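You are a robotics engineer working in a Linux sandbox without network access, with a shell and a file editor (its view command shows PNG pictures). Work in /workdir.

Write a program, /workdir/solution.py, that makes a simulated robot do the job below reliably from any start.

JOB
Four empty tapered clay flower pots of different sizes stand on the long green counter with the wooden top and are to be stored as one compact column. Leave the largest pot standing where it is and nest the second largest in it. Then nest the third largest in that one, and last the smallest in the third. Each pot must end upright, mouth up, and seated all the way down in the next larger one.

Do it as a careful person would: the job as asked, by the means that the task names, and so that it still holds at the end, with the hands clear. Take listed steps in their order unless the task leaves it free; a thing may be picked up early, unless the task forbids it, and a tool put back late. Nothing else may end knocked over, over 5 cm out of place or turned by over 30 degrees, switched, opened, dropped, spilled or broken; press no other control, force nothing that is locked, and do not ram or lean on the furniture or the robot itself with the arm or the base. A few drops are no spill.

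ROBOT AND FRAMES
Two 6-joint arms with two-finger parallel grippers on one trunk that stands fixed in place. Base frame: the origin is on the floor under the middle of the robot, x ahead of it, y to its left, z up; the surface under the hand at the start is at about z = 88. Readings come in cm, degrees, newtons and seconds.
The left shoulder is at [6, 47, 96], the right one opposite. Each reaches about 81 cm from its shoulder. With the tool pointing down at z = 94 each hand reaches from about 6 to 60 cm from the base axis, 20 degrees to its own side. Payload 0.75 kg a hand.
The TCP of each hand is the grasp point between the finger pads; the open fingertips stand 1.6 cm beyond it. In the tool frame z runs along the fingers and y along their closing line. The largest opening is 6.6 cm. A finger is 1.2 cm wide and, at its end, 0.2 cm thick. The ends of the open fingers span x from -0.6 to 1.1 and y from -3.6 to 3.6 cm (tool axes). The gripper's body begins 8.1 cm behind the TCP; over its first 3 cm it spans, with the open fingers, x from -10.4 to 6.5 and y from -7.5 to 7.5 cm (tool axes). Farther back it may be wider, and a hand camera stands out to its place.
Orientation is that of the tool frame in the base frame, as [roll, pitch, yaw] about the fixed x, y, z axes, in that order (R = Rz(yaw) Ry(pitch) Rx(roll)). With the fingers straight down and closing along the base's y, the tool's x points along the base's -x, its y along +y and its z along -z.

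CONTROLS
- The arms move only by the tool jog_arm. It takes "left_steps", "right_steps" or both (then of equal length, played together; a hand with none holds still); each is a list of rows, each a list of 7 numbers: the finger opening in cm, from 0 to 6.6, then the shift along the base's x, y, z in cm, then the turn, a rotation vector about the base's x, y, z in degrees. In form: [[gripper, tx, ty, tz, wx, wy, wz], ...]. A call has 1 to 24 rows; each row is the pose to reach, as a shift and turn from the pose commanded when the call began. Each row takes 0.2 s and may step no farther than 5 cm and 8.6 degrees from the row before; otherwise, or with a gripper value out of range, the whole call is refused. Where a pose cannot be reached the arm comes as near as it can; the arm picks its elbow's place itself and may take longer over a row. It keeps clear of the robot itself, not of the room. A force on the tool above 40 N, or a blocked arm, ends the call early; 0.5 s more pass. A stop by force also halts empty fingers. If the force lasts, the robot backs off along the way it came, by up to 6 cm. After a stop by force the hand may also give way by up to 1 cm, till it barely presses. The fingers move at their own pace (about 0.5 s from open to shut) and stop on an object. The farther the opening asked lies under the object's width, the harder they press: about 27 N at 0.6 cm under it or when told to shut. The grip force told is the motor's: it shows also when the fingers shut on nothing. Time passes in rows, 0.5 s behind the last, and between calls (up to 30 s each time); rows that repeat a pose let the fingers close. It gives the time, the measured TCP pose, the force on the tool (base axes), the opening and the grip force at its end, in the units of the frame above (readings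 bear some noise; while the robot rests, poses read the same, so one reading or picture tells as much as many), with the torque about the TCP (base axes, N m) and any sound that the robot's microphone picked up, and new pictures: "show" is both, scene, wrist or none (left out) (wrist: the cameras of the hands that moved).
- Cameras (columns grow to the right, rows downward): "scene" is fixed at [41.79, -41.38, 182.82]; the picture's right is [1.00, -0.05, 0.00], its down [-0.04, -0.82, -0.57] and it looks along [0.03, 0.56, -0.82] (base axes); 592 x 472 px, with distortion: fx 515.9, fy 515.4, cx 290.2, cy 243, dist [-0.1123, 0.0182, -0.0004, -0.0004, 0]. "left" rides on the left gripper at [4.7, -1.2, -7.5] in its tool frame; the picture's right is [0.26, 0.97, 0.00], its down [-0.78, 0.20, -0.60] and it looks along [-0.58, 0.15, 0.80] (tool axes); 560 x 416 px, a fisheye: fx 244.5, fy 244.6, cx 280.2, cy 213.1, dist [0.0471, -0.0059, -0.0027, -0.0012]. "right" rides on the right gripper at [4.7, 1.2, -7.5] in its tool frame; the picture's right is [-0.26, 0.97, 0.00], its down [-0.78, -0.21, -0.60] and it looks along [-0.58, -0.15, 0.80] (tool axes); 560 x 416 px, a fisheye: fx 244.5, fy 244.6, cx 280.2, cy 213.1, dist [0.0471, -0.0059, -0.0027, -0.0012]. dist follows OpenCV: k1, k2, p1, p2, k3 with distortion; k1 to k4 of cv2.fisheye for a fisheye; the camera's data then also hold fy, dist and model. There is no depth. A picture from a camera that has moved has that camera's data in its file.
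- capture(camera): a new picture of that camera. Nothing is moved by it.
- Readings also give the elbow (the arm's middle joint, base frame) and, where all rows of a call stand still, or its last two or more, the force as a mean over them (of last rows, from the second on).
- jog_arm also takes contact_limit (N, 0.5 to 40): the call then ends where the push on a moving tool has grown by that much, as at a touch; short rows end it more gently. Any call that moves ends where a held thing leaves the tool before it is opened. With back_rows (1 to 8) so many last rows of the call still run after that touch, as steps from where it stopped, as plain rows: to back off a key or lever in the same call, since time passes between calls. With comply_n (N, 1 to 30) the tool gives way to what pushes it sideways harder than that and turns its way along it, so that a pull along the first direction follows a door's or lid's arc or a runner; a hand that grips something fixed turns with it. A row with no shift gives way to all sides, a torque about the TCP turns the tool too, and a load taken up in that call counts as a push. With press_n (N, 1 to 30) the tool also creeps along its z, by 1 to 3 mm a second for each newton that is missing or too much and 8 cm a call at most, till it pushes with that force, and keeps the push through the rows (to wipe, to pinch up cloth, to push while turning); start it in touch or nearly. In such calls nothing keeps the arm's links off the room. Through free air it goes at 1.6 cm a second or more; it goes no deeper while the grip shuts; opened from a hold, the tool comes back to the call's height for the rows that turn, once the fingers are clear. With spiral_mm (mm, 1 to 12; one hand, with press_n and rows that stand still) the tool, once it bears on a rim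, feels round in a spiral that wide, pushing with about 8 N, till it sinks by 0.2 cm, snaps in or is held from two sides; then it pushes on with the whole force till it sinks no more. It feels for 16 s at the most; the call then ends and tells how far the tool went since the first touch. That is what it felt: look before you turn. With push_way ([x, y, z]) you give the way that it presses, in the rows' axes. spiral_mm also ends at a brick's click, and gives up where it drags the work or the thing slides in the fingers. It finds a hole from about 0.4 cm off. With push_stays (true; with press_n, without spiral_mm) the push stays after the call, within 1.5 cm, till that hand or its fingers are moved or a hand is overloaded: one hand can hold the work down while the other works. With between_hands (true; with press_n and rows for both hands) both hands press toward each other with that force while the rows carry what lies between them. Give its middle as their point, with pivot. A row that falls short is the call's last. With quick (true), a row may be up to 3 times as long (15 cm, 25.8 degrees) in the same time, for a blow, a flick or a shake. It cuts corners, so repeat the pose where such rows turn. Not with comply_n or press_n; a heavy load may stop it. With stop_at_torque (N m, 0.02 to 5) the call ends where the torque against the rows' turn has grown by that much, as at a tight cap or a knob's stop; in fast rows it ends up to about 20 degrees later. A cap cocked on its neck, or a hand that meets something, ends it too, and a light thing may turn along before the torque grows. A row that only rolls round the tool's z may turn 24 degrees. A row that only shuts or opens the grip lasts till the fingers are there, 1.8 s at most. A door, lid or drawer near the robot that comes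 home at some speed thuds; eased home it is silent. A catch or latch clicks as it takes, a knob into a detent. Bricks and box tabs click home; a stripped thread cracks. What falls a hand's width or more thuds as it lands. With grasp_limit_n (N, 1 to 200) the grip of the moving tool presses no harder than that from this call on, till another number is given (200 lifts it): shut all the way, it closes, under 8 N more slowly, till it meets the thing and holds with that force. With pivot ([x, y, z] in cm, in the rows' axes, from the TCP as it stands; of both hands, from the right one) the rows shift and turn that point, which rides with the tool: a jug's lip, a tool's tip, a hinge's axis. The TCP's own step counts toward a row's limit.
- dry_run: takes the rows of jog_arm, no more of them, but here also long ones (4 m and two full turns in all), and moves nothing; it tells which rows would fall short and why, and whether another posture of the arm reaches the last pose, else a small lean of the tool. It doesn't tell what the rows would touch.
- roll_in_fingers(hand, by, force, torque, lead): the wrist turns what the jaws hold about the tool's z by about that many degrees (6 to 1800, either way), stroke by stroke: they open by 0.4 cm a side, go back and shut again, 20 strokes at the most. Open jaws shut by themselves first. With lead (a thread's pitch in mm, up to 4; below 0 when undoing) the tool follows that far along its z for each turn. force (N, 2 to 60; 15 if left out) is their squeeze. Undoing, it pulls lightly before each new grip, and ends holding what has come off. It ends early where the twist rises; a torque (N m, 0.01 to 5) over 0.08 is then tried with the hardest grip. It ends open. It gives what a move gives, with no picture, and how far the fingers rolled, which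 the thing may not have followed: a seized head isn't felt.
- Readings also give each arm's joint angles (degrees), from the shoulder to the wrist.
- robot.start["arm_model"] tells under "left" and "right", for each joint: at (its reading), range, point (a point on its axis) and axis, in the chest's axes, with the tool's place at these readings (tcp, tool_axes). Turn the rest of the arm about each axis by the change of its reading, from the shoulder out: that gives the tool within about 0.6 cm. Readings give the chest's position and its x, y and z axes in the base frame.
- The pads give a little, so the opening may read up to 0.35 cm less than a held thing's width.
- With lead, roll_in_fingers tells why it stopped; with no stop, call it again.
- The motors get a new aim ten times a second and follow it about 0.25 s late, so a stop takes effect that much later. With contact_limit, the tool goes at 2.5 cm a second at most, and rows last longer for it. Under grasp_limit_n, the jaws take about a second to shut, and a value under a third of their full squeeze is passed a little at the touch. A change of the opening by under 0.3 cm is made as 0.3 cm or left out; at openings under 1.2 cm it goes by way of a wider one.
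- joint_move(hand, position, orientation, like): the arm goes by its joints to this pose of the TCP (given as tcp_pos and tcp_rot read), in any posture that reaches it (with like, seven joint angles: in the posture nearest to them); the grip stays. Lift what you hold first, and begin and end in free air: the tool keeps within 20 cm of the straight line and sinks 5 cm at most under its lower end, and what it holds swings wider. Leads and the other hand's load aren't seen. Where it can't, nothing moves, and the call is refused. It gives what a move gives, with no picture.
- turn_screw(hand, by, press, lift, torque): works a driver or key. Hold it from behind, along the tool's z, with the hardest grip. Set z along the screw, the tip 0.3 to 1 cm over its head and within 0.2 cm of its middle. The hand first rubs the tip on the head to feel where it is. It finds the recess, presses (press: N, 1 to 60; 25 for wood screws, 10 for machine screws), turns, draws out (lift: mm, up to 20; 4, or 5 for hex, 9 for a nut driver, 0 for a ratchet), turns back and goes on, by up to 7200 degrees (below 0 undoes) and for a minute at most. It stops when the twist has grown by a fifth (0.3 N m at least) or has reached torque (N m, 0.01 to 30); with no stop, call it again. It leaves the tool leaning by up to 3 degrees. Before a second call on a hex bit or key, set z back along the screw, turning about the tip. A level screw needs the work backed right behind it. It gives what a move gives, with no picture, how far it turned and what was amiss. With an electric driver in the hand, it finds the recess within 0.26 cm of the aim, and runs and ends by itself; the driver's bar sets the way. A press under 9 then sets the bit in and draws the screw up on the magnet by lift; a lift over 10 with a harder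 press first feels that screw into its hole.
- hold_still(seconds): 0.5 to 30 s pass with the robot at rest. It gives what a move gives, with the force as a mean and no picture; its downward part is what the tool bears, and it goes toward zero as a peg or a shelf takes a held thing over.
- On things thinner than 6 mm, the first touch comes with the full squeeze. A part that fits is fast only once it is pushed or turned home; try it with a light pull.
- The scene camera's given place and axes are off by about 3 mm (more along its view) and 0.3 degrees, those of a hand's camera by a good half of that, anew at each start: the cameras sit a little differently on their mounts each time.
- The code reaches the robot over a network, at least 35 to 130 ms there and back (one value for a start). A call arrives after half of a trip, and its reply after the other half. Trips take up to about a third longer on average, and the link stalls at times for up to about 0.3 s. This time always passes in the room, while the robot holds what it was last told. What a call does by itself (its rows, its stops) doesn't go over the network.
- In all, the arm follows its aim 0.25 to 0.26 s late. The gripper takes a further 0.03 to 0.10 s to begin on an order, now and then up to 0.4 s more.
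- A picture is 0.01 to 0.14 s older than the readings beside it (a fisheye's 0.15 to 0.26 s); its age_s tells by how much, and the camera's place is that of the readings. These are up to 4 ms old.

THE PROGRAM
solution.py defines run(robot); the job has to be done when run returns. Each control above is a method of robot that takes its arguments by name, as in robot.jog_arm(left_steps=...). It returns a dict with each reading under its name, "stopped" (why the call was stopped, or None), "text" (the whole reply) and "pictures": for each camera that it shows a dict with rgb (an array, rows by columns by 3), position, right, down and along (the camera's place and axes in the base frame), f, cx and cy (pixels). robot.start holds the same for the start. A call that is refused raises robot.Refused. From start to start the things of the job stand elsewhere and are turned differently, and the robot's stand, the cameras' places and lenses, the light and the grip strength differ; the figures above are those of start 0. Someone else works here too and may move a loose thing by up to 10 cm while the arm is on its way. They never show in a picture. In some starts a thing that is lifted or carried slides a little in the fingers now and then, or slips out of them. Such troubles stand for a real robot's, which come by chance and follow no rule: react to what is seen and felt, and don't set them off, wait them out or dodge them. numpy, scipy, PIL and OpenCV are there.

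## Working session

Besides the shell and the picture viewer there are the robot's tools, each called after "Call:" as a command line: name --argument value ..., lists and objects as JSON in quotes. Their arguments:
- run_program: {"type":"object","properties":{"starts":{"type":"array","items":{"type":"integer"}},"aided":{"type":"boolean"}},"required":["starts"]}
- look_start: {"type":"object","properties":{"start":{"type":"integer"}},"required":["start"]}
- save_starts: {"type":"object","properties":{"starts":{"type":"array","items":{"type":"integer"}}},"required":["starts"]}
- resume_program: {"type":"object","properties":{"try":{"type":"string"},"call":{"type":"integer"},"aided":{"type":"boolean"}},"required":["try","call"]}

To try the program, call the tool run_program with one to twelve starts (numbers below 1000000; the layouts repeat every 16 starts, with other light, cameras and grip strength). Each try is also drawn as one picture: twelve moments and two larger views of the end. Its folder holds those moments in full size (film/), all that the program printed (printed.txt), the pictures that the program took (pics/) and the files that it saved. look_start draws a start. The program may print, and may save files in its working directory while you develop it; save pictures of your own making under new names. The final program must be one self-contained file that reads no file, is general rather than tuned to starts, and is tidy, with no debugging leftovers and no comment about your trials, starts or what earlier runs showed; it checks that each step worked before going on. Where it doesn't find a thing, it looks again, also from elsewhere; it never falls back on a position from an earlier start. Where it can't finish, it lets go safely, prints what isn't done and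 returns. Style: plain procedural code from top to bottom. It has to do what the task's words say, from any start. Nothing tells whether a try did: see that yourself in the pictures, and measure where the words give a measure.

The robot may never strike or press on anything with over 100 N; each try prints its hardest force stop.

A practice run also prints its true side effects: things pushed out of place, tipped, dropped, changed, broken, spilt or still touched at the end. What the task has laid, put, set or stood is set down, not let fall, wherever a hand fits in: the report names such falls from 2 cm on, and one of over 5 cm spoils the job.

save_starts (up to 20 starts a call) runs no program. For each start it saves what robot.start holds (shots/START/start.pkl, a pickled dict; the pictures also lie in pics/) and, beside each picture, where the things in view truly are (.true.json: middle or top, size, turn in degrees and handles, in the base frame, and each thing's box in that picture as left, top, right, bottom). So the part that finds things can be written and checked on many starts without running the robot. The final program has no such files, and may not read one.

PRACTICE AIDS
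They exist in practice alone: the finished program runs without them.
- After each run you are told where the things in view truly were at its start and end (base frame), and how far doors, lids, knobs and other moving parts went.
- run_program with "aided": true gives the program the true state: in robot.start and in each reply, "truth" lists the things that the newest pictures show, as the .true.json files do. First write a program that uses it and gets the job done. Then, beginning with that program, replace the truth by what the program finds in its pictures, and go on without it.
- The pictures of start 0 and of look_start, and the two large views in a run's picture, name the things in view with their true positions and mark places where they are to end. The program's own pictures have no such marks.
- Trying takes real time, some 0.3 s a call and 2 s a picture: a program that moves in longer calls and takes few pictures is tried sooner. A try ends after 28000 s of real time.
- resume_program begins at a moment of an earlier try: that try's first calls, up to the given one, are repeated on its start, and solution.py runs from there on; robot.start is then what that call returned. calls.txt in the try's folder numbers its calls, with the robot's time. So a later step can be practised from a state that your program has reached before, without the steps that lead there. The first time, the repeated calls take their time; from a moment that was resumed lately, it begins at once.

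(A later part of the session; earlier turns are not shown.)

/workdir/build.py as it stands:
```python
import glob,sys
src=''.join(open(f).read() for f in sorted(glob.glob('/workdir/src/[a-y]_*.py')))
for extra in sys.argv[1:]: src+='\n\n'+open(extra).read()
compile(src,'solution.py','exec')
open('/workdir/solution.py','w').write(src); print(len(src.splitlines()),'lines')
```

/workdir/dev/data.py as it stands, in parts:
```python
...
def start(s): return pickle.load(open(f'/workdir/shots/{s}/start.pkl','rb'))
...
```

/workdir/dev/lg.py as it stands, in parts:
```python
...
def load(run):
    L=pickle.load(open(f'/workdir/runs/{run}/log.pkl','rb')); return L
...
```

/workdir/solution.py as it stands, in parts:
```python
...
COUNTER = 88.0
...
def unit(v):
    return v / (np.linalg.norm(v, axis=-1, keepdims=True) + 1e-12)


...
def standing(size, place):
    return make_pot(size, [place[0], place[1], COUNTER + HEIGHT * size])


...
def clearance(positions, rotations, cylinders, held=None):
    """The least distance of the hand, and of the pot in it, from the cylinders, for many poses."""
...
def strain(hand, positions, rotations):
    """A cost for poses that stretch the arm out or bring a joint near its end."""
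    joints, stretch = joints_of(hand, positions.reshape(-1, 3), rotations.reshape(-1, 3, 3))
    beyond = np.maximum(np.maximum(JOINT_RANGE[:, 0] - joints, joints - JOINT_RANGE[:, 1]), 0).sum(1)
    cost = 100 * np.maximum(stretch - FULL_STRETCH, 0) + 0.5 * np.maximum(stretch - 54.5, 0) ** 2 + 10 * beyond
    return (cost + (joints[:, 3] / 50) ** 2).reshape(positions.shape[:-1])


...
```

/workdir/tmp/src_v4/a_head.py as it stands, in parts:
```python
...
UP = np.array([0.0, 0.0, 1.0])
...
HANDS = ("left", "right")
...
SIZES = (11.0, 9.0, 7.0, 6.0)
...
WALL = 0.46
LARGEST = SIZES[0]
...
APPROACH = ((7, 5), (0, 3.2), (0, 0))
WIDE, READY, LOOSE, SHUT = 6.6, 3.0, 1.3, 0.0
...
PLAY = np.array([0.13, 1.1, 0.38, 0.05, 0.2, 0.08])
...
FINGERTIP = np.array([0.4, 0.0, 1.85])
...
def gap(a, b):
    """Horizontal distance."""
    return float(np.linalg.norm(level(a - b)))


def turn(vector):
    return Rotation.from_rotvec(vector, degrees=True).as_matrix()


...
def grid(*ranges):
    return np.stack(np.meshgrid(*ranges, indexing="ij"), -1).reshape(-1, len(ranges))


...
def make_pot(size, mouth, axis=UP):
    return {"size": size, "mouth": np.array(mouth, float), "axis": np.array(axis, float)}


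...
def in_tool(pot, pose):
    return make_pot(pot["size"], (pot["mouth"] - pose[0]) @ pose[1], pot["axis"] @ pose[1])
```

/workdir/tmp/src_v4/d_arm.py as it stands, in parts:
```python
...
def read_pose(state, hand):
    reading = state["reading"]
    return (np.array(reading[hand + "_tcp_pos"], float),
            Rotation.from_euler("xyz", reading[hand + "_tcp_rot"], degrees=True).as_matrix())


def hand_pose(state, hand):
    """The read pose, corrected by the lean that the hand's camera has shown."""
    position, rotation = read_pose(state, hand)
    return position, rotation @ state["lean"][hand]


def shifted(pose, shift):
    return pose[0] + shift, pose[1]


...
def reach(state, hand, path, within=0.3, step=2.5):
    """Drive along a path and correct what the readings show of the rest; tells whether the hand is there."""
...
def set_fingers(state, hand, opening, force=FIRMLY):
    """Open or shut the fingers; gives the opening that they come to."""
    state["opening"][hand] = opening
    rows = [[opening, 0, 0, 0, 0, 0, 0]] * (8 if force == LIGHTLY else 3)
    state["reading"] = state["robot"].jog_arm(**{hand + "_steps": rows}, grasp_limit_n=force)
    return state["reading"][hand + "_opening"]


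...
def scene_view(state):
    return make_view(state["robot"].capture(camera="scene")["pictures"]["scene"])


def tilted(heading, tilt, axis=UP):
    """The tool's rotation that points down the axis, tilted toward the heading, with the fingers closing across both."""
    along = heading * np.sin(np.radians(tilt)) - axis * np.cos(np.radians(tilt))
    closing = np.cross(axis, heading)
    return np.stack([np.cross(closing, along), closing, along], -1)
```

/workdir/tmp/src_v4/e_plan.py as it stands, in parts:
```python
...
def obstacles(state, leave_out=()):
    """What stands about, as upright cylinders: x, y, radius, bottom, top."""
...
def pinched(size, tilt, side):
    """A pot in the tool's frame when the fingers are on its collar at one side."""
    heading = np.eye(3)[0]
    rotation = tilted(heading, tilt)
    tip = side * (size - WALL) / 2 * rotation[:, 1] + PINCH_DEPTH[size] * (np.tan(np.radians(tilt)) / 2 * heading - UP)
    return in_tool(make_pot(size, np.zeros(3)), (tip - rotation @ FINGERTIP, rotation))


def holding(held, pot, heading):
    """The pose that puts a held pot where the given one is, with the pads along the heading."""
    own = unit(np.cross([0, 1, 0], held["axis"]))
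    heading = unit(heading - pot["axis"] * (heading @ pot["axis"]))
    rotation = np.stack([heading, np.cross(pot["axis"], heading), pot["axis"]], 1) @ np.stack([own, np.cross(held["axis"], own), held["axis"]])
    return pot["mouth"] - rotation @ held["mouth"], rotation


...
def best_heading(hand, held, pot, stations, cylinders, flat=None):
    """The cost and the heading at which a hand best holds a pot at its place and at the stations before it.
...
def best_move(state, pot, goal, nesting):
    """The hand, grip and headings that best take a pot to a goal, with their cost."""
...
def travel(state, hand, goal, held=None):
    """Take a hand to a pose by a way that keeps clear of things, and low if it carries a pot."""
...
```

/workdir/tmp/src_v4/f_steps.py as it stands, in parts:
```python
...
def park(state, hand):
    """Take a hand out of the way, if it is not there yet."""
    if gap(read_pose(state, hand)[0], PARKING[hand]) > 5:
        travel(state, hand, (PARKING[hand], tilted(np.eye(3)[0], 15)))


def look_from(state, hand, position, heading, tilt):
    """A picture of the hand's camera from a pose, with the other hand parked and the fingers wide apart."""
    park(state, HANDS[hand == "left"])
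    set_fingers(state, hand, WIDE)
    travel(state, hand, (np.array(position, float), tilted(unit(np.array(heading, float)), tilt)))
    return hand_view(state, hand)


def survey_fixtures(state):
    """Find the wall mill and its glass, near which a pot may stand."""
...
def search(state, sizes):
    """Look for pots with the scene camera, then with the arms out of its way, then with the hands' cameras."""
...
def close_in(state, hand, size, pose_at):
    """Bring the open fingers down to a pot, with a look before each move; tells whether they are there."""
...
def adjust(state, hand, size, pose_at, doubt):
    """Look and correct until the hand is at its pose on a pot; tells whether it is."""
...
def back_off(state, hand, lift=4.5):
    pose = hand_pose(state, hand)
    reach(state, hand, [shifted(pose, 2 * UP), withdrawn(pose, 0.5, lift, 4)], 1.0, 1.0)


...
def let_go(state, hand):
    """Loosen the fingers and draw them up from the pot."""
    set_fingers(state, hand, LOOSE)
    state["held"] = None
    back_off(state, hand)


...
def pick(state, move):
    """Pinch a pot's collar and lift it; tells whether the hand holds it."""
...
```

```bash
cd /workdir && cat > dev/mk_deep.py <<'E'
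import pickle,sys,subprocess
run,a,b,deeper=sys.argv[1],int(sys.argv[2]),int(sys.argv[3]),float(sys.argv[4])
L=pickle.load(open(f'/workdir/runs/{run}/log.pkl','rb'))
calls=[e[3] for e in L if e[0]=='call' and a<e[1]<=b]
hand='left' if 'left_steps' in calls[0] else 'right'
open('/workdir/dev/x_deep.py','w').write(f'''
CALLS={calls!r}
def run(robot):
    hand={hand!r}
    state = {{"robot": robot, "reading": robot.start, "aim": {{}}, "play": {{h: (-PLAY, PLAY) for h in HANDS}}, "lean": {{h: np.eye(3) for h in HANDS}}, "opening": {{h: WIDE for h in HANDS}}}}
    def show(tag):
        o=robot.capture(camera=hand); p,R=read_pose(state,hand)
        T=[t for t in o['truth'] if t['name']=='clay pot' and 'centre' in t]
        t=min(T,key=lambda t:np.linalg.norm(np.array(t['centre'])+[0,0,.45*t['size'][0]]-p))
        print(tag,state['reading']['clock'],t['size'][0],'in tool',np.round((np.array(t['centre'])-p)@R,1),'z',t['centre'][2],'tilt',t['tilt'],'open',state['reading'][hand+'_opening'],state['reading']['stopped'])
    show('shallow')
    set_fingers(state,hand,2.5)
    reach(state,hand,[shifted(hand_pose(state,hand),-{deeper}*UP)],0.15,1.0)
    set_fingers(state,hand,SHUT); show('deep')
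    for k in CALLS:
        state['reading']=robot.jog_arm(**k); show('move')
    for s in (1,-1,1,-1):
        reach(state,hand,[shifted(hand_pose(state,hand),s*3*UP)],0.8,1.0); show('more')
''')
subprocess.run(['python','/workdir/build.py','/workdir/dev/x_deep.py'])
E
python dev/mk_deep.py 019_start14 30 34 1.4
```

```text
1095 lines
```

Call:
resume_program --try "019_start14" --call 30 --aided true

```text
start 14: the program ran to its end; ended at 73 s after 20 calls; force stops 0; side effects: clay pot is still touched; picture: runs/020_start14/film.png
truly, at the start (base frame, cm): clay pot middle [43.5, 9.3, 92.0], turned 173.0 degrees; clay pot top [48.0, -4.6, 88.5], turned 90.0 degrees; clay pot middle [54.1, -21.8, 91.1], turned 129.0 degrees; clay pot top [43.5, 9.3, 88.5], turned 173.0 degrees; clay pot middle [29.8, -22.5, 90.7], turned 175.0 degrees; clay pot top [54.1, -21.8, 88.5], turned 129.0 degrees; batter jug middle [36.9, 49.8, 93.0], turned 30.0 degrees; clay pot middle [48.0, -4.6, 92.9], turned 90.0 degrees; waffle iron lid middle [47.8, 77.0, 98.0], turned to -0.0 degrees (shut 0.0, open 105.0); cream jug middle [62.6, 42.6, 94.0], turned 10.0 degrees; coffee mill crank middle [65.6, -23.8, 109.5], turned to 0.0 degrees (shut 0.0, open 360.0); waffle iron middle [49.5, 77.0, 92.7], turned -90.0 degrees
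truly, at the end (base frame, cm): clay pot middle [49.0, 6.6, 104.2], turned 155.0 degrees; clay pot top [47.9, -4.2, 88.5], turned 99.0 degrees; clay pot middle [54.1, -21.8, 91.1], turned 129.0 degrees; clay pot top [49.4, 6.0, 100.7], turned 155.0 degrees; clay pot middle [29.8, -22.5, 90.7], turned 175.0 degrees; clay pot top [54.1, -21.8, 88.5], turned 129.0 degrees; clay pot middle [47.9, -4.2, 92.9], turned 99.0 degrees; kettle lid middle [55.1, -58.5, 109.5], turned to -0.0 degrees (shut 0.0, open 82.0); kettle switch middle [45.4, -63.7, 91.8], turned to 0.0 degrees (shut 0.0, open 14.0); slice of bread middle [32.4, -68.0, 88.7]; kettle middle [55.0, -61.3, 99.4], turned -90.0 degrees; coffee mill crank middle [65.6, -23.8, 109.5], turned to 0.0 degrees (shut 0.0, open 360.0); kettle base middle [55.0, -58.2, 89.1], turned -90.0 degrees; grounds glass middle [73.2, -24.6, 92.3], turned -90.0 degrees; slice of bread middle [32.4, -83.0, 88.7]; Bougies drawer middle [49.2, -25.0, 75.6], slid to 0.0 (shut 0.0, open 40.9)
truly, parts that move: waffle iron lid turns from 0 (shut) to 105 (open) degrees: -0 at the start, -0 to -0 on the way, -0 at the end; coffee mill crank turns from 0 (shut) to 360 (open) degrees: 0 at the start, 0 to 0 on the way, 0 at the end; Bougies drawer slides from 0 (shut) to 409 (open) mm: 0 at the start, 0 to 0 on the way, 0 at the end; Moules drawer slides from 0 (shut) to 409 (open) mm: 0 at the start, 0 to 0 on the way, 0 at the end; Bouchons drawer slides from 0 (shut) to 409 (open) mm: 0 at the start, 0 to 0 on the way, 0 at the end; kettle switch turns from 0 (shut) to 14 (open) degrees: 0 at the start, 0 to 0 on the way, 0 at the end; Serviettes drawer slides from 0 (shut) to 409 (open) mm: 0 at the start, 0 to 0 on the way, 0 at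 the end; kettle lid turns from 0 (shut) to 82 (open) degrees: -0 at the start, -0 to -0 on the way, -0 at the end
shallow 52.0 9.0 in tool [2.4 4.  3.8] z 92.2 tilt 3 open 0.48 None
deep 58.1 9.0 in tool [1.7 3.9 2.4] z 92.4 tilt 8 open 1.03 None
move 60.1 9.0 in tool [1.9 3.6 2.8] z 93.3 tilt 8 open 0.94 None
move 61.9 9.0 in tool [1.8 3.7 2.8] z 94.2 tilt 9 open 0.94 None
move 64.5 9.0 in tool [1.9 3.7 2.8] z 104.3 tilt 12 open 0.94 None
more 66.7 9.0 in tool [1.8 3.7 2.7] z 107.5 tilt 12 open 0.94 None
more 68.7 9.0 in tool [1.8 3.7 2.8] z 104.2 tilt 12 open 0.94 None
more 70.7 9.0 in tool [1.8 3.6 2.8] z 107.6 tilt 12 open 0.94 None
more 72.7 9.0 in tool [1.8 3.6 2.8] z 104.2 tilt 12 open 0.92 None
```

```bash
cd /workdir && python dev/mk_deep.py 019_start15 28 32 1.4; grep -n "set_fingers: 0\|STOP" runs/019_start15/trace.txt runs/018_start2/trace.txt runs/019_start11/trace.txt | cut -c1-100
```

```text
1095 lines
runs/019_start15/trace.txt:14:#13 set_fingers: 0.0 f3 -> 0.45 lean [2.7 0.5 -1.0] az 36
runs/019_start15/trace.txt:16:#14 set_fingers: 0.0 f200 -> 0.42 lean [2.7 0.5 -1.0] az 36
runs/019_start15/trace.txt:31:#28 set_fingers: 0.0 f200 -> 0.42 lean [2.4 -0.9 -0.9] az 42
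runs/019_start15/trace.txt:36:#32 STOP stopped in row 6 (right hand): the held thing left the tool; 
runs/019_start15/trace.txt:52:#46 set_fingers: 0.0 f200 -> 0.63 lean [3.3 0.1 -1.2] az 60
runs/019_start15/trace.txt:61:#57 set_fingers: 0.0 f200 -> 0.66 lean [2.9 0.9 -1.0] az 72
runs/019_start15/trace.txt:70:#70 set_fingers: 0.0 f200 -> 0.73 lean [2.7 -1.0 -1.0] az 44
runs/019_start15/trace.txt:75:#75 set_fingers: 0.0 f200 -> 0.42 lean [3.3 0.1 -1.2] az 62
runs/019_start15/trace.txt:113:#111 set_fingers: 0.0 f200 -> 0.38 lean [3.4 -0.5 -0.6] az 36
runs/019_start15/trace.txt:147:#146 set_fingers: 0.0 f200 -> 0.7 lean [2.4 -0.8 -0.1] az 42
runs/019_start15/trace.txt:156:#157 set_fingers: 0.0 f200 -> 0.38 lean [2.1 0.6 0.1] az 58
runs/018_start2/trace.txt:16:#15 set_fingers: 0.0 f200 -> 0.71 lean [2.3 -0.6 -1.3] az 66
runs/018_start2/trace.txt:21:#21 set_fingers: 0.0 f200 -> 0.42 lean [2.0 -1.3 -1.2] az 48
runs/018_start2/trace.txt:36:#38 set_fingers: 0.0 f200 -> 0.43 lean [2.3 -1.0 -1.3] az 84
runs/018_start2/trace.txt:41:#42 STOP stopped in row 8 (right hand): the held thing left the tool; t
runs/018_start2/trace.txt:62:#56 set_fingers: 0.0 f200 -> 0.52 lean [2.8 -2.7 -2.1] az 12
runs/018_start2/trace.txt:67:#61 set_fingers: 0.0 f200 -> 0.76 lean [2.8 -2.5 -2.2] az 18
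runs/018_start2/trace.txt:76:#73 set_fingers: 0.0 f200 -> 0.41 lean [2.2 -2.8 -1.5] az -0
runs/018_start2/trace.txt:109:#101 set_fingers: 0.0 f200 -> 0.67 lean [2.3 -1.7 -1.5] az 24
runs/018_start2/trace.txt:114:#107 set_fingers: 0.0 f200 -> 0.64 lean [1.9 -2.2 -1.3] az 10
runs/018_start2/trace.txt:121:#117 set_fingers: 0.0 f200 -> 0.41 lean [2.7 -1.1 -1.8] az 40
runs/019_start11/trace.txt:19:#21 set_fingers: 0.0 f3 -> 0.45 lean [0.5 2.4 -0.4] az -24
runs/019_start11/trace.txt:21:#22 set_fingers: 0.0 f200 -> 0.42 lean [0.5 2.4 -0.4] az -24
runs/019_start11/trace.txt:36:#37 set_fingers: 0.0 f200 -> 0.72 lean [1.3 2.9 -1.0] az -48
runs/019_start11/trace.txt:43:#46 set_fingers: 0.0 f200 -> 0.4 lean [2.9 2.7 -2.2] az -66
runs/019_start11/trace.txt:77:#79 set_fingers: 0.0 f200 -> 0.82 lean [0.2 1.2 -0.2] az 30
runs/019_start11/trace.txt:84:#90 set_fingers: 0.0 f200 -> 0.4 lean [-0.8 -0.6 0.8] az 48
runs/019_start11/trace.txt:118:#123 set_fingers: 0.0 f200 -> 0.72 lean [0.1 2.0 0.1] az -48
runs/019_start11/trace.txt:123:#128 set_fingers: 0.0 f200 -> 0.38 lean [1.2 2.5 -0.7] az -66
runs/019_start11/trace.txt:136:#141 STOP stopped in row 8 (left hand): the held thing left the tool;
```

Call:
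resume_program --try "019_start15" --call 28 --aided true

```text
start 15: the program ran to its end; ended at 68 s after 21 calls; force stops 0; side effects: clay pot is still touched; picture: runs/021_start15/film.png
truly, at the start (base frame, cm): clay pot middle [32.3, 6.8, 92.0], turned 70.0 degrees; clay pot top [45.5, -12.3, 88.5], turned -23.0 degrees; clay pot middle [68.2, -17.5, 91.1], turned -28.0 degrees; clay pot top [32.3, 6.8, 88.5], turned 70.0 degrees; clay pot middle [32.6, -18.0, 90.7], turned 6.0 degrees; clay pot top [68.2, -17.5, 88.5], turned -28.0 degrees; batter jug middle [36.9, 39.8, 93.0], turned 30.0 degrees; clay pot middle [45.5, -12.3, 92.9], turned -23.0 degrees; waffle iron lid middle [47.8, 67.0, 98.0], turned to -0.0 degrees (shut 0.0, open 105.0); waffle iron middle [49.5, 67.0, 92.7], turned -90.0 degrees; cream jug middle [62.6, 32.6, 94.0], turned 10.0 degrees
truly, at the end (base frame, cm): clay pot middle [34.9, -11.7, 105.4], turned 62.0 degrees; clay pot top [45.8, -12.5, 88.5], turned -32.0 degrees; clay pot middle [68.2, -17.5, 91.1], turned -28.0 degrees; clay pot top [35.8, -11.9, 101.9], turned 62.0 degrees; clay pot middle [32.6, -18.0, 90.7], turned 6.0 degrees; clay pot top [68.2, -17.5, 88.5], turned -28.0 degrees; clay pot middle [45.8, -12.5, 92.9], turned -32.0 degrees; batter jug middle [36.9, 39.8, 93.0], turned 30.0 degrees; waffle iron lid middle [47.8, 67.0, 98.0], turned to -0.0 degrees (shut 0.0, open 105.0); coffee mill crank middle [65.5, -33.8, 109.5], turned to 0.0 degrees (shut 0.0, open 360.0); waffle iron switch middle [38.3, 73.0, 91.2], turned to 0.0 degrees (shut 0.0, open 48.0); waffle iron middle [49.5, 67.0, 92.7], turned -90.0 degrees; grounds glass middle [69.8, -30.0, 92.3],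 turned -90.0 degrees; cream jug middle [62.6, 32.6, 94.0], turned 10.0 degrees
truly, parts that move: waffle iron lid turns from 0 (shut) to 105 (open) degrees: -0 at the start, -0 to -0 on the way, -0 at the end; coffee mill crank turns from 0 (shut) to 360 (open) degrees: 0 at the start, 0 to 0 on the way, 0 at the end; Bougies drawer slides from 0 (shut) to 409 (open) mm: 0 at the start, 0 to 0 on the way, 0 at the end; Moules drawer slides from 0 (shut) to 409 (open) mm: 0 at the start, 0 to 0 on the way, 0 at the end; Bouchons drawer slides from 0 (shut) to 409 (open) mm: 0 at the start, 0 to 0 on the way, 0 at the end; Serviettes drawer slides from 0 (shut) to 409 (open) mm: 0 at the start, 0 to 0 on the way, 0 at the end; waffle iron switch turns from 0 (shut) to 48 (open) degrees: 0 at the start, 0 to 0 on the way, 0 at the end
shallow 43.5 9.0 in tool [2.1 4.1 4.6] z 92.1 tilt 0 open 0.42 None
deep 51.3 9.0 in tool [1.4 3.7 3.2] z 92.2 tilt 3 open 0.8 None
move 53.4 9.0 in tool [1.6 3.3 3.6] z 93.3 tilt 11 open 0.63 None
move 55.3 9.0 in tool [1.5 3.3 3.7] z 93.9 tilt 11 open 0.63 None
move 59.3 9.0 in tool [1.5 3.2 3.6] z 105.4 tilt 14 open 0.63 None
more 61.4 9.0 in tool [1.5 3.1 3.6] z 107.9 tilt 14 open 0.63 None
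more 63.4 9.0 in tool [1.5 3.1 3.6] z 105.2 tilt 14 open 0.63 None
more 65.5 9.0 in tool [1.5 3.1 3.5] z 108.0 tilt 14 open 0.63 None
more 67.6 9.0 in tool [1.5 3.2 3.5] z 105.4 tilt 14 open 0.63 None
```

```bash
cd /workdir && python dev/mk_deep.py 019_start18 111 114 1.4
```

```text
1095 lines
```

Call:
resume_program --try "019_start18" --call 111 --aided true

```text
start 18: the program ran to its end; ended at 202 s after 17 calls; force stops 0; side effects: clay pot is still touched; picture: runs/022_start18/film.png
truly, at the start (base frame, cm): clay pot middle [34.2, 8.9, 92.0], turned 96.0 degrees; clay pot top [53.8, -7.7, 88.5], turned 18.0 degrees; clay pot middle [65.6, -35.4, 91.1], turned -61.0 degrees; clay pot top [34.2, 8.9, 88.5], turned 96.0 degrees; clay pot middle [47.5, -32.4, 90.7], turned 107.0 degrees; clay pot top [65.6, -35.4, 88.5], turned -61.0 degrees; batter jug middle [41.9, 39.8, 93.0], turned 30.0 degrees; waffle iron lid middle [52.8, 67.0, 98.0], turned to -0.0 degrees (shut 0.0, open 105.0); clay pot middle [53.8, -7.7, 92.9], turned 18.0 degrees; waffle iron middle [54.5, 67.0, 92.7], turned -90.0 degrees; coffee mill crank middle [70.5, -33.8, 109.5], turned to 0.0 degrees (shut 0.0, open 360.0)
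truly, at the end (base frame, cm): clay pot middle [53.6, -7.9, 92.9], turned 106.0 degrees; clay pot middle [52.3, -18.3, 102.7], turned -73.0 degrees; clay pot middle [47.5, -32.4, 90.7], turned 107.0 degrees; clay pot top [52.6, -18.2, 100.1], turned -73.0 degrees; clay pot middle [53.5, -7.9, 92.9], turned 16.0 degrees; coffee mill crank middle [70.5, -33.8, 109.5], turned to 0.0 degrees (shut 0.0, open 360.0); batter jug middle [41.9, 39.8, 93.0], turned 30.0 degrees; grounds glass middle [76.1, -30.0, 92.3], turned -90.0 degrees; waffle iron lid middle [52.8, 67.0, 98.0], turned to -0.0 degrees (shut 0.0, open 105.0); waffle iron middle [54.5, 67.0, 92.7], turned -90.0 degrees
truly, parts that move: waffle iron lid turns from 0 (shut) to 105 (open) degrees: -0 at the start, -0 to -0 on the way, -0 at the end; coffee mill crank turns from 0 (shut) to 360 (open) degrees: 0 at the start, 0 to 0 on the way, 0 at the end; kettle lid turns from 0 (shut) to 82 (open) degrees: -0 at the start, -0 to -0 on the way, -0 at the end; kettle switch turns from 0 (shut) to 14 (open) degrees: 0 at the start, 0 to 0 on the way, 0 at the end; Bougies drawer slides from 0 (shut) to 409 (open) mm: 0 at the start, 0 to 0 on the way, 0 at the end; Bouchons drawer slides from 0 (shut) to 409 (open) mm: 0 at the start, 0 to 0 on the way, 0 at the end; Moules drawer slides from 0 (shut) to 409 (open) mm: 0 at the start, 0 to 0 on the way, 0 at the end; Serviettes drawer slides from 0 (shut) to 409 (open) mm: 0 at the start, 0 to 0 on the way, 0 at the end
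shallow 180.6 7.0 in tool [ 1.3 -2.9  3.9] z 91.2 tilt 0 open 0.38 None
deep 185.4 7.0 in tool [ 1.  -2.8  2.4] z 91.2 tilt 2 open 0.83 None
move 187.5 7.0 in tool [ 1.6 -2.5  3.8] z 91.5 tilt 10 open 0.6 None
move 193.0 7.0 in tool [ 1.  -2.6  3.4] z 102.2 tilt 7 open 0.38 None
more 195.3 7.0 in tool [ 1.  -2.7  3.4] z 105.4 tilt 7 open 0.38 None
more 197.4 7.0 in tool [ 1.  -2.6  3.4] z 102.2 tilt 7 open 0.38 None
more 199.6 7.0 in tool [ 1.  -2.7  3.4] z 105.7 tilt 7 open 0.38 None
more 201.7 7.0 in tool [ 1.  -2.6  3.4] z 102.7 tilt 7 open 0.38 None
```

```bash
cd /workdir && printf 'def run(robot):\n    robot.hold_still(seconds=0.5)\n' > dev/x_noop.py && python build.py dev/x_noop.py; tail -n 1 runs/019_start15/calls.txt; tail -n 1 runs/019_start18/calls.txt
```

```text
1079 lines
176 252.3 s capture
237 414.8 s capture
```

Call:
resume_program --try "019_start18" --call 117

```text
start 18: the program ran to its end; ended at 191 s after 1 calls; force stops 0; side effects: clay pot tipped; picture: runs/023_start18/film.png
truly, at the start (base frame, cm): clay pot middle [34.2, 8.9, 92.0], turned 96.0 degrees; clay pot top [53.8, -7.7, 88.5], turned 18.0 degrees; clay pot middle [65.6, -35.4, 91.1], turned -61.0 degrees; clay pot top [34.2, 8.9, 88.5], turned 96.0 degrees; clay pot middle [47.5, -32.4, 90.7], turned 107.0 degrees; clay pot top [65.6, -35.4, 88.5], turned -61.0 degrees; batter jug middle [41.9, 39.8, 93.0], turned 30.0 degrees; waffle iron lid middle [52.8, 67.0, 98.0], turned to -0.0 degrees (shut 0.0, open 105.0); clay pot middle [53.8, -7.7, 92.9], turned 18.0 degrees; waffle iron middle [54.5, 67.0, 92.7], turned -90.0 degrees; coffee mill crank middle [70.5, -33.8, 109.5], turned to 0.0 degrees (shut 0.0, open 360.0)
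truly, at the end (base frame, cm): clay pot middle [53.6, -7.9, 92.9], turned 106.0 degrees; clay pot top [53.5, -7.9, 88.5], turned 16.0 degrees; clay pot middle [62.2, -34.7, 90.8], turned -103.0 degrees; clay pot top [53.6, -8.0, 89.4], turned 106.0 degrees; clay pot middle [47.5, -32.4, 90.7], turned 107.0 degrees; clay pot top [60.2, -33.1, 90.2], turned -103.0 degrees; coffee mill crank middle [70.5, -33.8, 109.5], turned to 0.0 degrees (shut 0.0, open 360.0); grounds glass middle [76.1, -30.0, 92.3], turned -90.0 degrees; batter jug middle [41.9, 39.8, 93.0], turned 30.0 degrees; clay pot middle [53.5, -7.9, 92.9], turned 16.0 degrees; waffle iron lid middle [52.8, 67.0, 98.0], turned to -0.0 degrees (shut 0.0, open 105.0); waffle iron middle [54.5, 67.0, 92.7], turned -90.0 degrees; kettle base middle [60.0, -68.2, 89.1], turned -90.0 degrees; mug middle [80.0, -45.0, 146.7], turned 110.0 degrees
truly, parts that move: waffle iron lid turns from 0 (shut) to 105 (open) degrees: -0 at the start, -0 to -0 on the way, -0 at the end; coffee mill crank turns from 0 (shut) to 360 (open) degrees: 0 at the start, 0 to 0 on the way, 0 at the end; Moules drawer slides from 0 (shut) to 409 (open) mm: 0 at the start, 0 to 0 on the way, 0 at the end
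```

```bash
cd /workdir && cat > dev/t_slide.py <<'E'
import pickle,sys,glob,numpy as np
for f in sorted(sum([glob.glob(f'/workdir/runs/{a}*/log.pkl') for a in sys.argv[1:]],[]),key=lambda f:(f.split('/')[-2][:3],int(f.split('start')[1].split('/')[0]))):
    L=pickle.load(open(f,'rb')); out=[]; last=None; prev={}; jumps=[]
    for e in L:
        if e[0]!='view' or not e[4]: continue
        P={round(t['size'][0]):t for t in e[4] if t['name']=='clay pot' and 'centre' in t}
        w=e[5].replace('hand_view<','')
        held=e[3] and w.split('<')[0] in('pick','check','set_down')
        if held:
            (p,R),(rp,rR),op=e[3]
            D=min(P,key=lambda D:np.linalg.norm(np.array(P[D]['centre'])+[0,0,.45*D]-rp)+(9 if D==11 else 0))
            if w.startswith('pick'): out.append(f'| {D}:'); last=D
            if last in P: out.append(f"{(rp[2]-P[last]['centre'][2]-.45*last):.1f}/t{P[last]['tilt']}" if op>.2 else 'X')
        for D,t in P.items():
            if D in prev and not held and D!=last and np.linalg.norm(np.array(t['centre'])-prev[D]['centre'])>2.5: jumps.append((e[1],D,prev[D]['centre'],t['centre'],prev[D]['yaw'],t['yaw']))
            prev[D]=t
    print(f.split('/')[-2][4:],' '.join(out),jumps or '')
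E
python dev/t_slide.py 018 019
```

```text
start0 | 9: 0.5/t1 0.5/t5 -0.1/t12 0.2/t6 0.3/t1 | 7: 0.3/t1 0.1/t1 | 7: 0.6/t1 0.7/t5 0.4/t11 0.6/t6 0.6/t1 | 6: 0.5/t2 0.6/t5 0.3/t13 0.4/t8 0.5/t3 
start2 | 9: 0.3/t1 X | 7: 0.3/t1 0.5/t4 0.4/t9 0.5/t3 0.5/t3 | 6: 0.8/t1 0.7/t5 0.3/t11 0.4/t6 0.5/t2 
start4 | 9: 0.8/t1 0.8/t5 0.5/t11 1.3/t3 1.2/t2 | 7: 0.8/t0 1.2/t3 1.1/t10 1.2/t5 1.3/t2 | 6: 0.6/t3 1.4/t5 1.2/t10 1.3/t5 1.5/t1 
start5 | 9: 0.5/t2 0.1/t6 0.2/t11 0.1/t5 0.3/t1 | 7: 1.3/t1 1.5/t3 1.4/t9 1.5/t4 1.5/t4 | 6: 0.5/t4 0.3/t7 0.2/t12 0.4/t6 0.5/t2 
start7 | 9: 1.0/t1 1.0/t5 0.7/t11 0.8/t5 0.9/t1 | 7: 1.3/t1 1.2/t6 1.1/t11 1.2/t5 1.3/t1 | 6: 1.2/t3 1.2/t5 1.1/t12 1.2/t6 1.3/t1 
start8 | 9: 0.9/t1 1.2/t4 0.8/t10 0.8/t4 0.8/t2 | 7: 0.7/t1 1.4/t4 0.9/t10 1.0/t4 1.0/t1 | 6: 0.8/t1 0.5/t6 0.5/t11 0.6/t5 0.7/t1 
start2 | 9: 0.6/t1 0.9/t4 0.4/t11 0.7/t5 0.9/t0 | 7: 0.8/t1 0.6/t6 0.3/t11 0.4/t5 0.5/t1 | 6: 0.8/t1 0.7/t5 0.4/t11 0.5/t6 0.6/t1 
start9 | 9: 0.9/t1 1.3/t4 0.9/t11 0.9/t5 0.9/t0 | 7: 0.7/t1 0.0/t2 | 7: 1.0/t1 1.8/t2 1.4/t10 1.6/t4 1.5/t0 | 6: 0.9/t2 1.7/t3 1.2/t10 1.3/t5 1.3/t1 
start10 | 9: 0.6/t0 0.8/t4 0.5/t11 0.6/t5 0.7/t0 | 7: 0.8/t12 0.9/t3 | 7: 0.9/t1 0.7/t5 0.7/t12 0.7/t6 0.8/t1 | 6: 0.6/t2 0.7/t1 | 6: 1.0/t1 1.0/t6 0.8/t12 0.9/t7 1.0/t1 
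start11 | 9: 1.5/t1 2.1/t9 2.0/t11 2.0/t5 2.0/t2 | 7: 0.8/t1 0.5/t6 0.6/t11 0.8/t4 0.9/t2 | 6: 1.5/t2 1.4/t6 1.9/t10 2.0/t5 X 
start12 | 9: 0.9/t1 0.9/t4 0.8/t11 0.8/t5 0.9/t1 | 7: 1.2/t1 1.9/t4 1.7/t10 1.7/t5 1.7/t1 | 6: 1.3/t2 1.2/t5 1.1/t11 1.1/t5 1.2/t0 
start14 | 9: 0.5/t3 X 
start15 | 9: 0.9/t1 X | 9: 1.2/t1 1.3/t5 1.3/t12 1.3/t5 1.3/t2 | 7: 1.5/t0 1.2/t5 0.9/t12 1.0/t6 1.2/t1 | 6: 1.3/t1 1.1/t6 1.1/t12 1.8/t5 2.0/t3 
start16 | 9: 0.2/t1 0.2/t5 -0.1/t12 0.0/t6 0.1/t1 | 7: 0.1/t2 0.0/t1 | 7: 0.5/t1 0.6/t5 0.3/t11 0.4/t5 0.4/t1 | 6: 0.5/t2 0.5/t6 0.3/t12 0.4/t7 0.4/t3 
start17 | 9: 1.8/t4 1.3/t7 1.1/t12 1.3/t5 1.4/t1 | 7: 1.2/t0 1.3/t5 1.7/t11 1.5/t6 1.6/t1 | 6: 1.2/t1 2.0/t7 1.8/t8 1.9/t3 2.0/t4 
start18 | 9: 0.4/t0 0.5/t3 0.4/t10 0.5/t3 0.6/t1 | 7: 1.0/t0 X 
```

```bash
cd /workdir && cat > dev/x_deep2.py <<'E'
def _t(robot,hand,size):
    for t in robot.capture(camera=hand).get('truth') or []:
        if t['name']=='clay pot' and 'centre' in t and abs(t['size'][0]-size)<.1: return t
def deep_held(size,tilt,side,depth,roll,ahead):
    heading=np.eye(3)[0]
    flat=tilted(heading,tilt); out=side*flat[:,1]
    rotation=turn(roll*np.cross(UP,out))@flat
    tip=out*(size/2-WALL+0.33-depth*np.tan(np.radians(roll)))+depth*(np.tan(np.radians(tilt))*ahead*heading-UP)
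    return in_tool(make_pot(size,np.zeros(3)),(tip-rotation@FINGERTIP,rotation))
def run(robot):
    state = {"robot": robot, "reading": robot.start, "pots": {}, "rims": {LARGEST: 0.0}, "flat": None, "held": None,
             "fixtures": np.zeros((0, 5)), "aim": {}, "play": {hand: (-PLAY, PLAY) for hand in HANDS}, "lean": {hand: np.eye(3) for hand in HANDS}, "opening": {hand: WIDE for hand in HANDS}}
    search(state, SIZES)
    for size,hand,tilt,side in ((9.,'left',27,1),(9.,'left',45,-1),(7.,'right',24,-1),(7.,'right',45,1),(6.,'right',24,1),(6.,'right',45,-1)):
        park(state,HANDS[hand=='left']); set_fingers(state,hand,READY)
        G={'held':pinched(size,tilt,side)}
        G['h']=best_heading(hand,G['held'],state['pots'][size],APPROACH,obstacles(state,[size]))[1]
        pose=lambda: holding(G['held'],state['pots'][size],G['h'])
        close_in(state,hand,size,pose); o=f'{size} t{tilt} s{side}:'
        for d,roll,ahead in ((1.8,8,.5),(1.8,8,.9),(2.3,10,.7)):
            t=_t(robot,hand,size); az=np.degrees(np.arctan2(G['h'][1],G['h'][0]))
            G['h']=turn(((t['yaw']-az)%45-22.5)*UP)@G['h']; G['held']=pinched(size,tilt,side)
            adjust(state,hand,size,pose,1.4); w0=set_fingers(state,hand,SHUT); y0=_t(robot,hand,size)['yaw']; set_fingers(state,hand,2.0)
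            G['held']=deep_held(size,tilt,side,d,roll,ahead)
            adjust(state,hand,size,pose,1.4)
            w=set_fingers(state,hand,SHUT); t=_t(robot,hand,size); P=hand_pose(state,hand)
            reach(state,hand,[shifted(P,2.5*UP)],.8,.8); t2=_t(robot,hand,size); z=hand_pose(state,hand)[0][2]-P[0][2]
            o+=f" [{w0} | {w} y{t['yaw']-y0:.0f} t{t['tilt']} | {state['reading'][hand+'_opening']} y{t2['yaw']-y0:.0f} t{t2['tilt']} s{z-t2['centre'][2]+88+.45*size:.1f}]"
            reach(state,hand,[P],.8,.8); set_fingers(state,hand,READY)
        print(o); back_off(state,hand,7)
E
python build.py dev/x_deep2.py
```

```text
1107 lines
```

Call:
run_program --starts '[0]' --aided true

```text
start 0: the program ran to its end; ended at 590 s after 478 calls; force stops 7, the hardest at 96 N; side effects: clay pot tipped; coffee mill crank was changed; picture: runs/024_start0/film.png
truly, at the start (base frame, cm): clay pot middle [38.8, 6.1, 92.0], turned 137.0 degrees; clay pot top [58.9, 3.8, 88.5], turned 113.0 degrees; clay pot middle [67.5, -15.3, 91.1], turned -100.0 degrees; clay pot top [38.8, 6.1, 88.5], turned 137.0 degrees; clay pot middle [43.6, -11.6, 90.7], turned -49.0 degrees; clay pot top [67.5, -15.3, 88.5], turned -100.0 degrees; batter jug middle [41.9, 54.8, 93.0], turned 30.0 degrees; coffee mill crank middle [70.5, -18.8, 109.5], turned to 0.0 degrees (shut 0.0, open 360.0); clay pot middle [58.9, 3.8, 92.9], turned 113.0 degrees
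truly, at the end (base frame, cm): clay pot middle [42.0, 5.6, 92.0], turned 127.0 degrees; clay pot top [58.9, 3.8, 88.5], turned 113.0 degrees; clay pot middle [68.8, -3.6, 90.8], turned -87.0 degrees; clay pot top [42.0, 5.6, 88.5], turned 127.0 degrees; clay pot middle [51.4, -10.2, 90.7], turned -96.0 degrees; clay pot top [71.0, -2.4, 90.2], turned -87.0 degrees; clay pot middle [58.9, 3.8, 92.9], turned 113.0 degrees; coffee mill crank middle [70.5, -11.9, 107.3], turned to 145.3 degrees (shut 0.0, open 360.0); batter jug middle [41.9, 54.8, 93.0], turned 30.0 degrees; grounds glass middle [78.2, -19.9, 92.3], turned -90.0 degrees; kettle lid middle [60.1, -53.5, 109.5], turned to -0.0 degrees (shut 0.0, open 82.0); kettle base middle [60.0, -53.2, 89.1], turned -90.0 degrees; kettle middle [60.0, -56.3, 99.4], turned -90.0 degrees
truly, parts that move: coffee mill crank turns from 0 (shut) to 360 (open) degrees: 0 at the start, 0 to 145.3 on the way, 145.3 at the end; Bouchons drawer slides from 0 (shut) to 409 (open) mm: 0 at the start, 0 to 0 on the way, 0 at the end; Bougies drawer slides from 0 (shut) to 409 (open) mm: 0 at the start, 0 to 0 on the way, 0 at the end; Moules drawer slides from 0 (shut) to 409 (open) mm: 0 at the start, 0 to 0 on the way, 0 at the end; kettle lid turns from 0 (shut) to 82 (open) degrees: -0 at the start, -0 to -0 on the way, -0 at the end
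9.0 t27 s1: [0.42 | 0.7 y-1 t3 | 0.66 y-2 t6 s0.5] [0.42 | 0.7 y-1 t2 | 0.66 y-1 t6 s0.4] [0.42 | 0.7 y0 t1 | 0.66 y0 t7 s0.3]
9.0 t45 s-1: [0.42 | 0.7 y-1 t2 | 0.68 y-2 t5 s0.3] [0.42 | 0.73 y-3 t5 | 0.73 y-4 t4 s-0.0] [0.42 | 0.86 y-4 t2 | 0.77 y-5 t6 s0.5]
7.0 t24 s-1: [0.0 | 0.0 y1 t0 | 0.0 y1 t0 s3.9] [0.0 | 0.0 y-1 t0 | 0.0 y-1 t0 s2.5] [0.0 | 0.0 y1 t0 | 0.0 y1 t0 s5.5]
7.0 t45 s1: [0.4 | 1.12 y0 t4 | 0.68 y6 t22 s0.9] [0.0 | 0.73 y33 t3 | 0.62 y38 t9 s0.2] [0.51 | 1.56 y-1 t65 | 0.7 y23 t68 s-0.2]
6.0 t24 s1: [0.42 | 0.62 y1 t3 | 0.51 y1 t6 s0.3] [0.42 | 0.7 y10 t2 | 0.64 y7 t6 s0.1] [0.4 | 0.77 y0 t0 | 0.68 y0 t4 s0.2]
6.0 t45 s-1: [0.44 | 1.03 y0 t6 | 0.73 y-12 t14 s0.5] [0.44 | 1.1 y1 t8 | 0.7 y-15 t14 s0.4] [0.46 | 1.43 y-11 t6 | 0.92 y-27 t16 s0.2]
```

```bash
cd /workdir && python build.py >/dev/null && cat > dev/t_cover.py <<'E'
import sys; sys.path.insert(0,'/workdir')
from solution import *
def lying(size,xy,az):
    a=np.array([np.cos(np.radians(az))*np.cos(.218),np.sin(np.radians(az))*np.cos(.218),np.sin(.218)])
    return make_pot(size,np.r_[xy,COUNTER+.4*size]+.45*size*a,a)
CT=np.array([[0,0,999,0,COUNTER]])
def cost(hand,helds,pot,heads,stations):
    P=[];R=[]
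    for h in helds:
        for hd in heads:
            p,r=holding(h,pot,hd); d=unit(r[:,2]-pot['axis']*(r[:,2]@pot['axis']))
            P.append([p+l*pot['axis']-b*d for b,l in stations]); R.append([r]*len(stations))
    P=np.array(P);R=np.array(R)
    c=strain(hand,P,R).max(1)+40*np.maximum(1-clearance(P,R,CT).min(1),0)
    return c.reshape(len(helds),len(heads))
size=float(sys.argv[1]); neg=int(sys.argv[2])
T=[t for t in range(-69 if neg else 15,72,6) if abs(t)>=15]
helds=[pinched(size,t,s) for t in T for s in(-1,1)]
heads=[turn(a*UP)@np.eye(3)[0] for a in range(0,360,15)]
put={h:np.min([cost(h,helds,standing(size,p),heads,[(0,0),(0,3)]).min(1) for p in ([(38,10),(46,14),(34,0)] if h=='left' else [(38,-10),(46,-20),(34,-25)])],0) for h in HANDS}
for y in (12,0,-12,-24,-36):
    row=''
    for x in (32,42,52,62,68):
        s=''
        for az in range(0,360,30):
            pot=lying(size,[x,y],az); f=unit(np.cross(UP,pot['axis'])); hd=[turn(a*pot['axis'])@f for a in range(0,360,45)]
            c=min((cost(h,helds,pot,hd,[(0,0),(0,3.2),(5,4)]).min(1)+put[h]).min() for h in HANDS)
            s+='.' if c<8 else 'o' if c<25 else 'X'
        row+=f' {x}:{s}'
    print(f'{y:4d}',row)
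E
python dev/t_cover.py 9 0; echo; python dev/t_cover.py 9 1; echo;  python dev/t_cover.py 6 1
```

```text
  12  32:............ 42:............ 52:X..........X 62:XX.......XXX 68:XX.......XXX
   0  32:............ 42:............ 52:X........... 62:XX.........X 68:XXX.......XX
 -12  32:............ 42:............ 52:XX.......... 62:XXXX.......X 68:XXXX.......X
 -24  32:............ 42:.X.......... 52:XXX......... 62:XXX........X 68:XXX........X
 -36  32:............ 42:............ 52:XX.......... 62:XX.........X 68:XXX........X

  12  32:............ 42:............ 52:X..........X 62:XX.......XXX 68:XX.......XXX
   0  32:............ 42:............ 52:X........... 62:XX.........X 68:XXX.......XX
 -12  32:............ 42:............ 52:XX.......... 62:XXXX.......X 68:XXXX.......X
 -24  32:............ 42:.X.......... 52:XXX......... 62:XXX........X 68:XXX........X
 -36  32:............ 42:............ 52:XX.......... 62:XX.........X 68:XXX........X

  12  32:............ 42:...........X 52:X........XXX 62:XX......XXXX 68:XXXX...XXXXX
   0  32:............ 42:X........... 52:XX.........X 62:XXXX.....XXX 68:XXXXXXXXXXXX
 -12  32:............ 42:.X.......... 52:XXXX........ 62:XXXXo......X 68:XXXXXX...XXX
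 -24  32:............ 42:............ 52:XX.......... 62:XXX........X 68:XXXX......XX
 -36  32:............ 42:............ 52:XX.......... 62:XXX........X 68:XXX.......XX
```

```bash
cd /workdir && cat > dev/x_drop.py <<'E'
def _scatter(robot):
    state = {"robot": robot, "reading": robot.start, "pots": {}, "rims": {LARGEST: 0.0}, "flat": None, "held": None,
             "fixtures": np.zeros((0, 5)), "aim": {}, "play": {hand: (-PLAY, PLAY) for hand in HANDS}, "lean": {hand: np.eye(3) for hand in HANDS}, "opening": {hand: WIDE for hand in HANDS}}
    dice=np.random.default_rng(int(robot.start['pictures']['scene']['rgb'].sum())%100000)
    def truth():
        T=[t for t in robot.capture(camera='scene')['truth'] if t['name']=='clay pot']; o={}
        for t in T:
            if 'centre' in t: o[round(t['size'][0])]=t
        return o
    def refresh():
        for D,t in truth().items():
            state['pots'][float(D)]=standing(float(D),t['centre']) if t['tilt']<20 else make_pot(float(D),np.array(t['centre'])+[0,0,.45*D])
    for hand in HANDS: park(state,hand)
    survey_fixtures(state); park(state,'right'); refresh()
    for size in SIZES[1:]:
        for n in range(3):
            places=grid(np.arange(38,61,1.),np.arange(-24,14,1.),[COUNTER]); C=obstacles(state,[size])
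            room=(np.linalg.norm(places[:,None,:2]-C[:,:2],axis=-1)-C[:,2]).min(1)-size/2
            places=places[room>min(5,room.max()-.5)]
            for k in range(8):
                goal=standing(size,places[dice.integers(len(places))]); h=dice.uniform(2,12); goal['mouth'][2]+=h
                move=best_move(state,state['pots'][size],goal,False)
                if move['cost']<40: break
            else: break
            if not pick(state,move): refresh(); continue
            hand=move['hand']; travel(state,hand,holding(state['held'],goal,move['put_heading']),state['held'])
            t0=[t for t in robot.capture(camera=hand)['truth'] if t['name']=='clay pot' and 'centre' in t and round(t['size'][0])==size][0]
            set_fingers(state,hand,0.9); let_go(state,hand); park(state,hand); t=truth().get(round(size)); refresh()
            if t is None: print(size,'gone'); break
            print(f"{size:.0f} h{t0['centre'][2]-88-.45*size:.0f} t{t['tilt']} d{gap(np.array(t['centre']),np.array(t0['centre'])):.0f}",end='; ')
            if t['tilt']>20: break
    print('calls',robot.n)
    scene_view(state)
    for st in [("right", [30, -25, 118], [1, 0.4, 0], 10), ("left", [30, 15, 118], [1, -0.5, 0], 10),("right", [42, -28, 114], [1, 0, 0], 20)]: look_from(state,*st)
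run=_scatter
E
python build.py dev/x_drop.py dev/x_debug.py
```

```text
1193 lines
```

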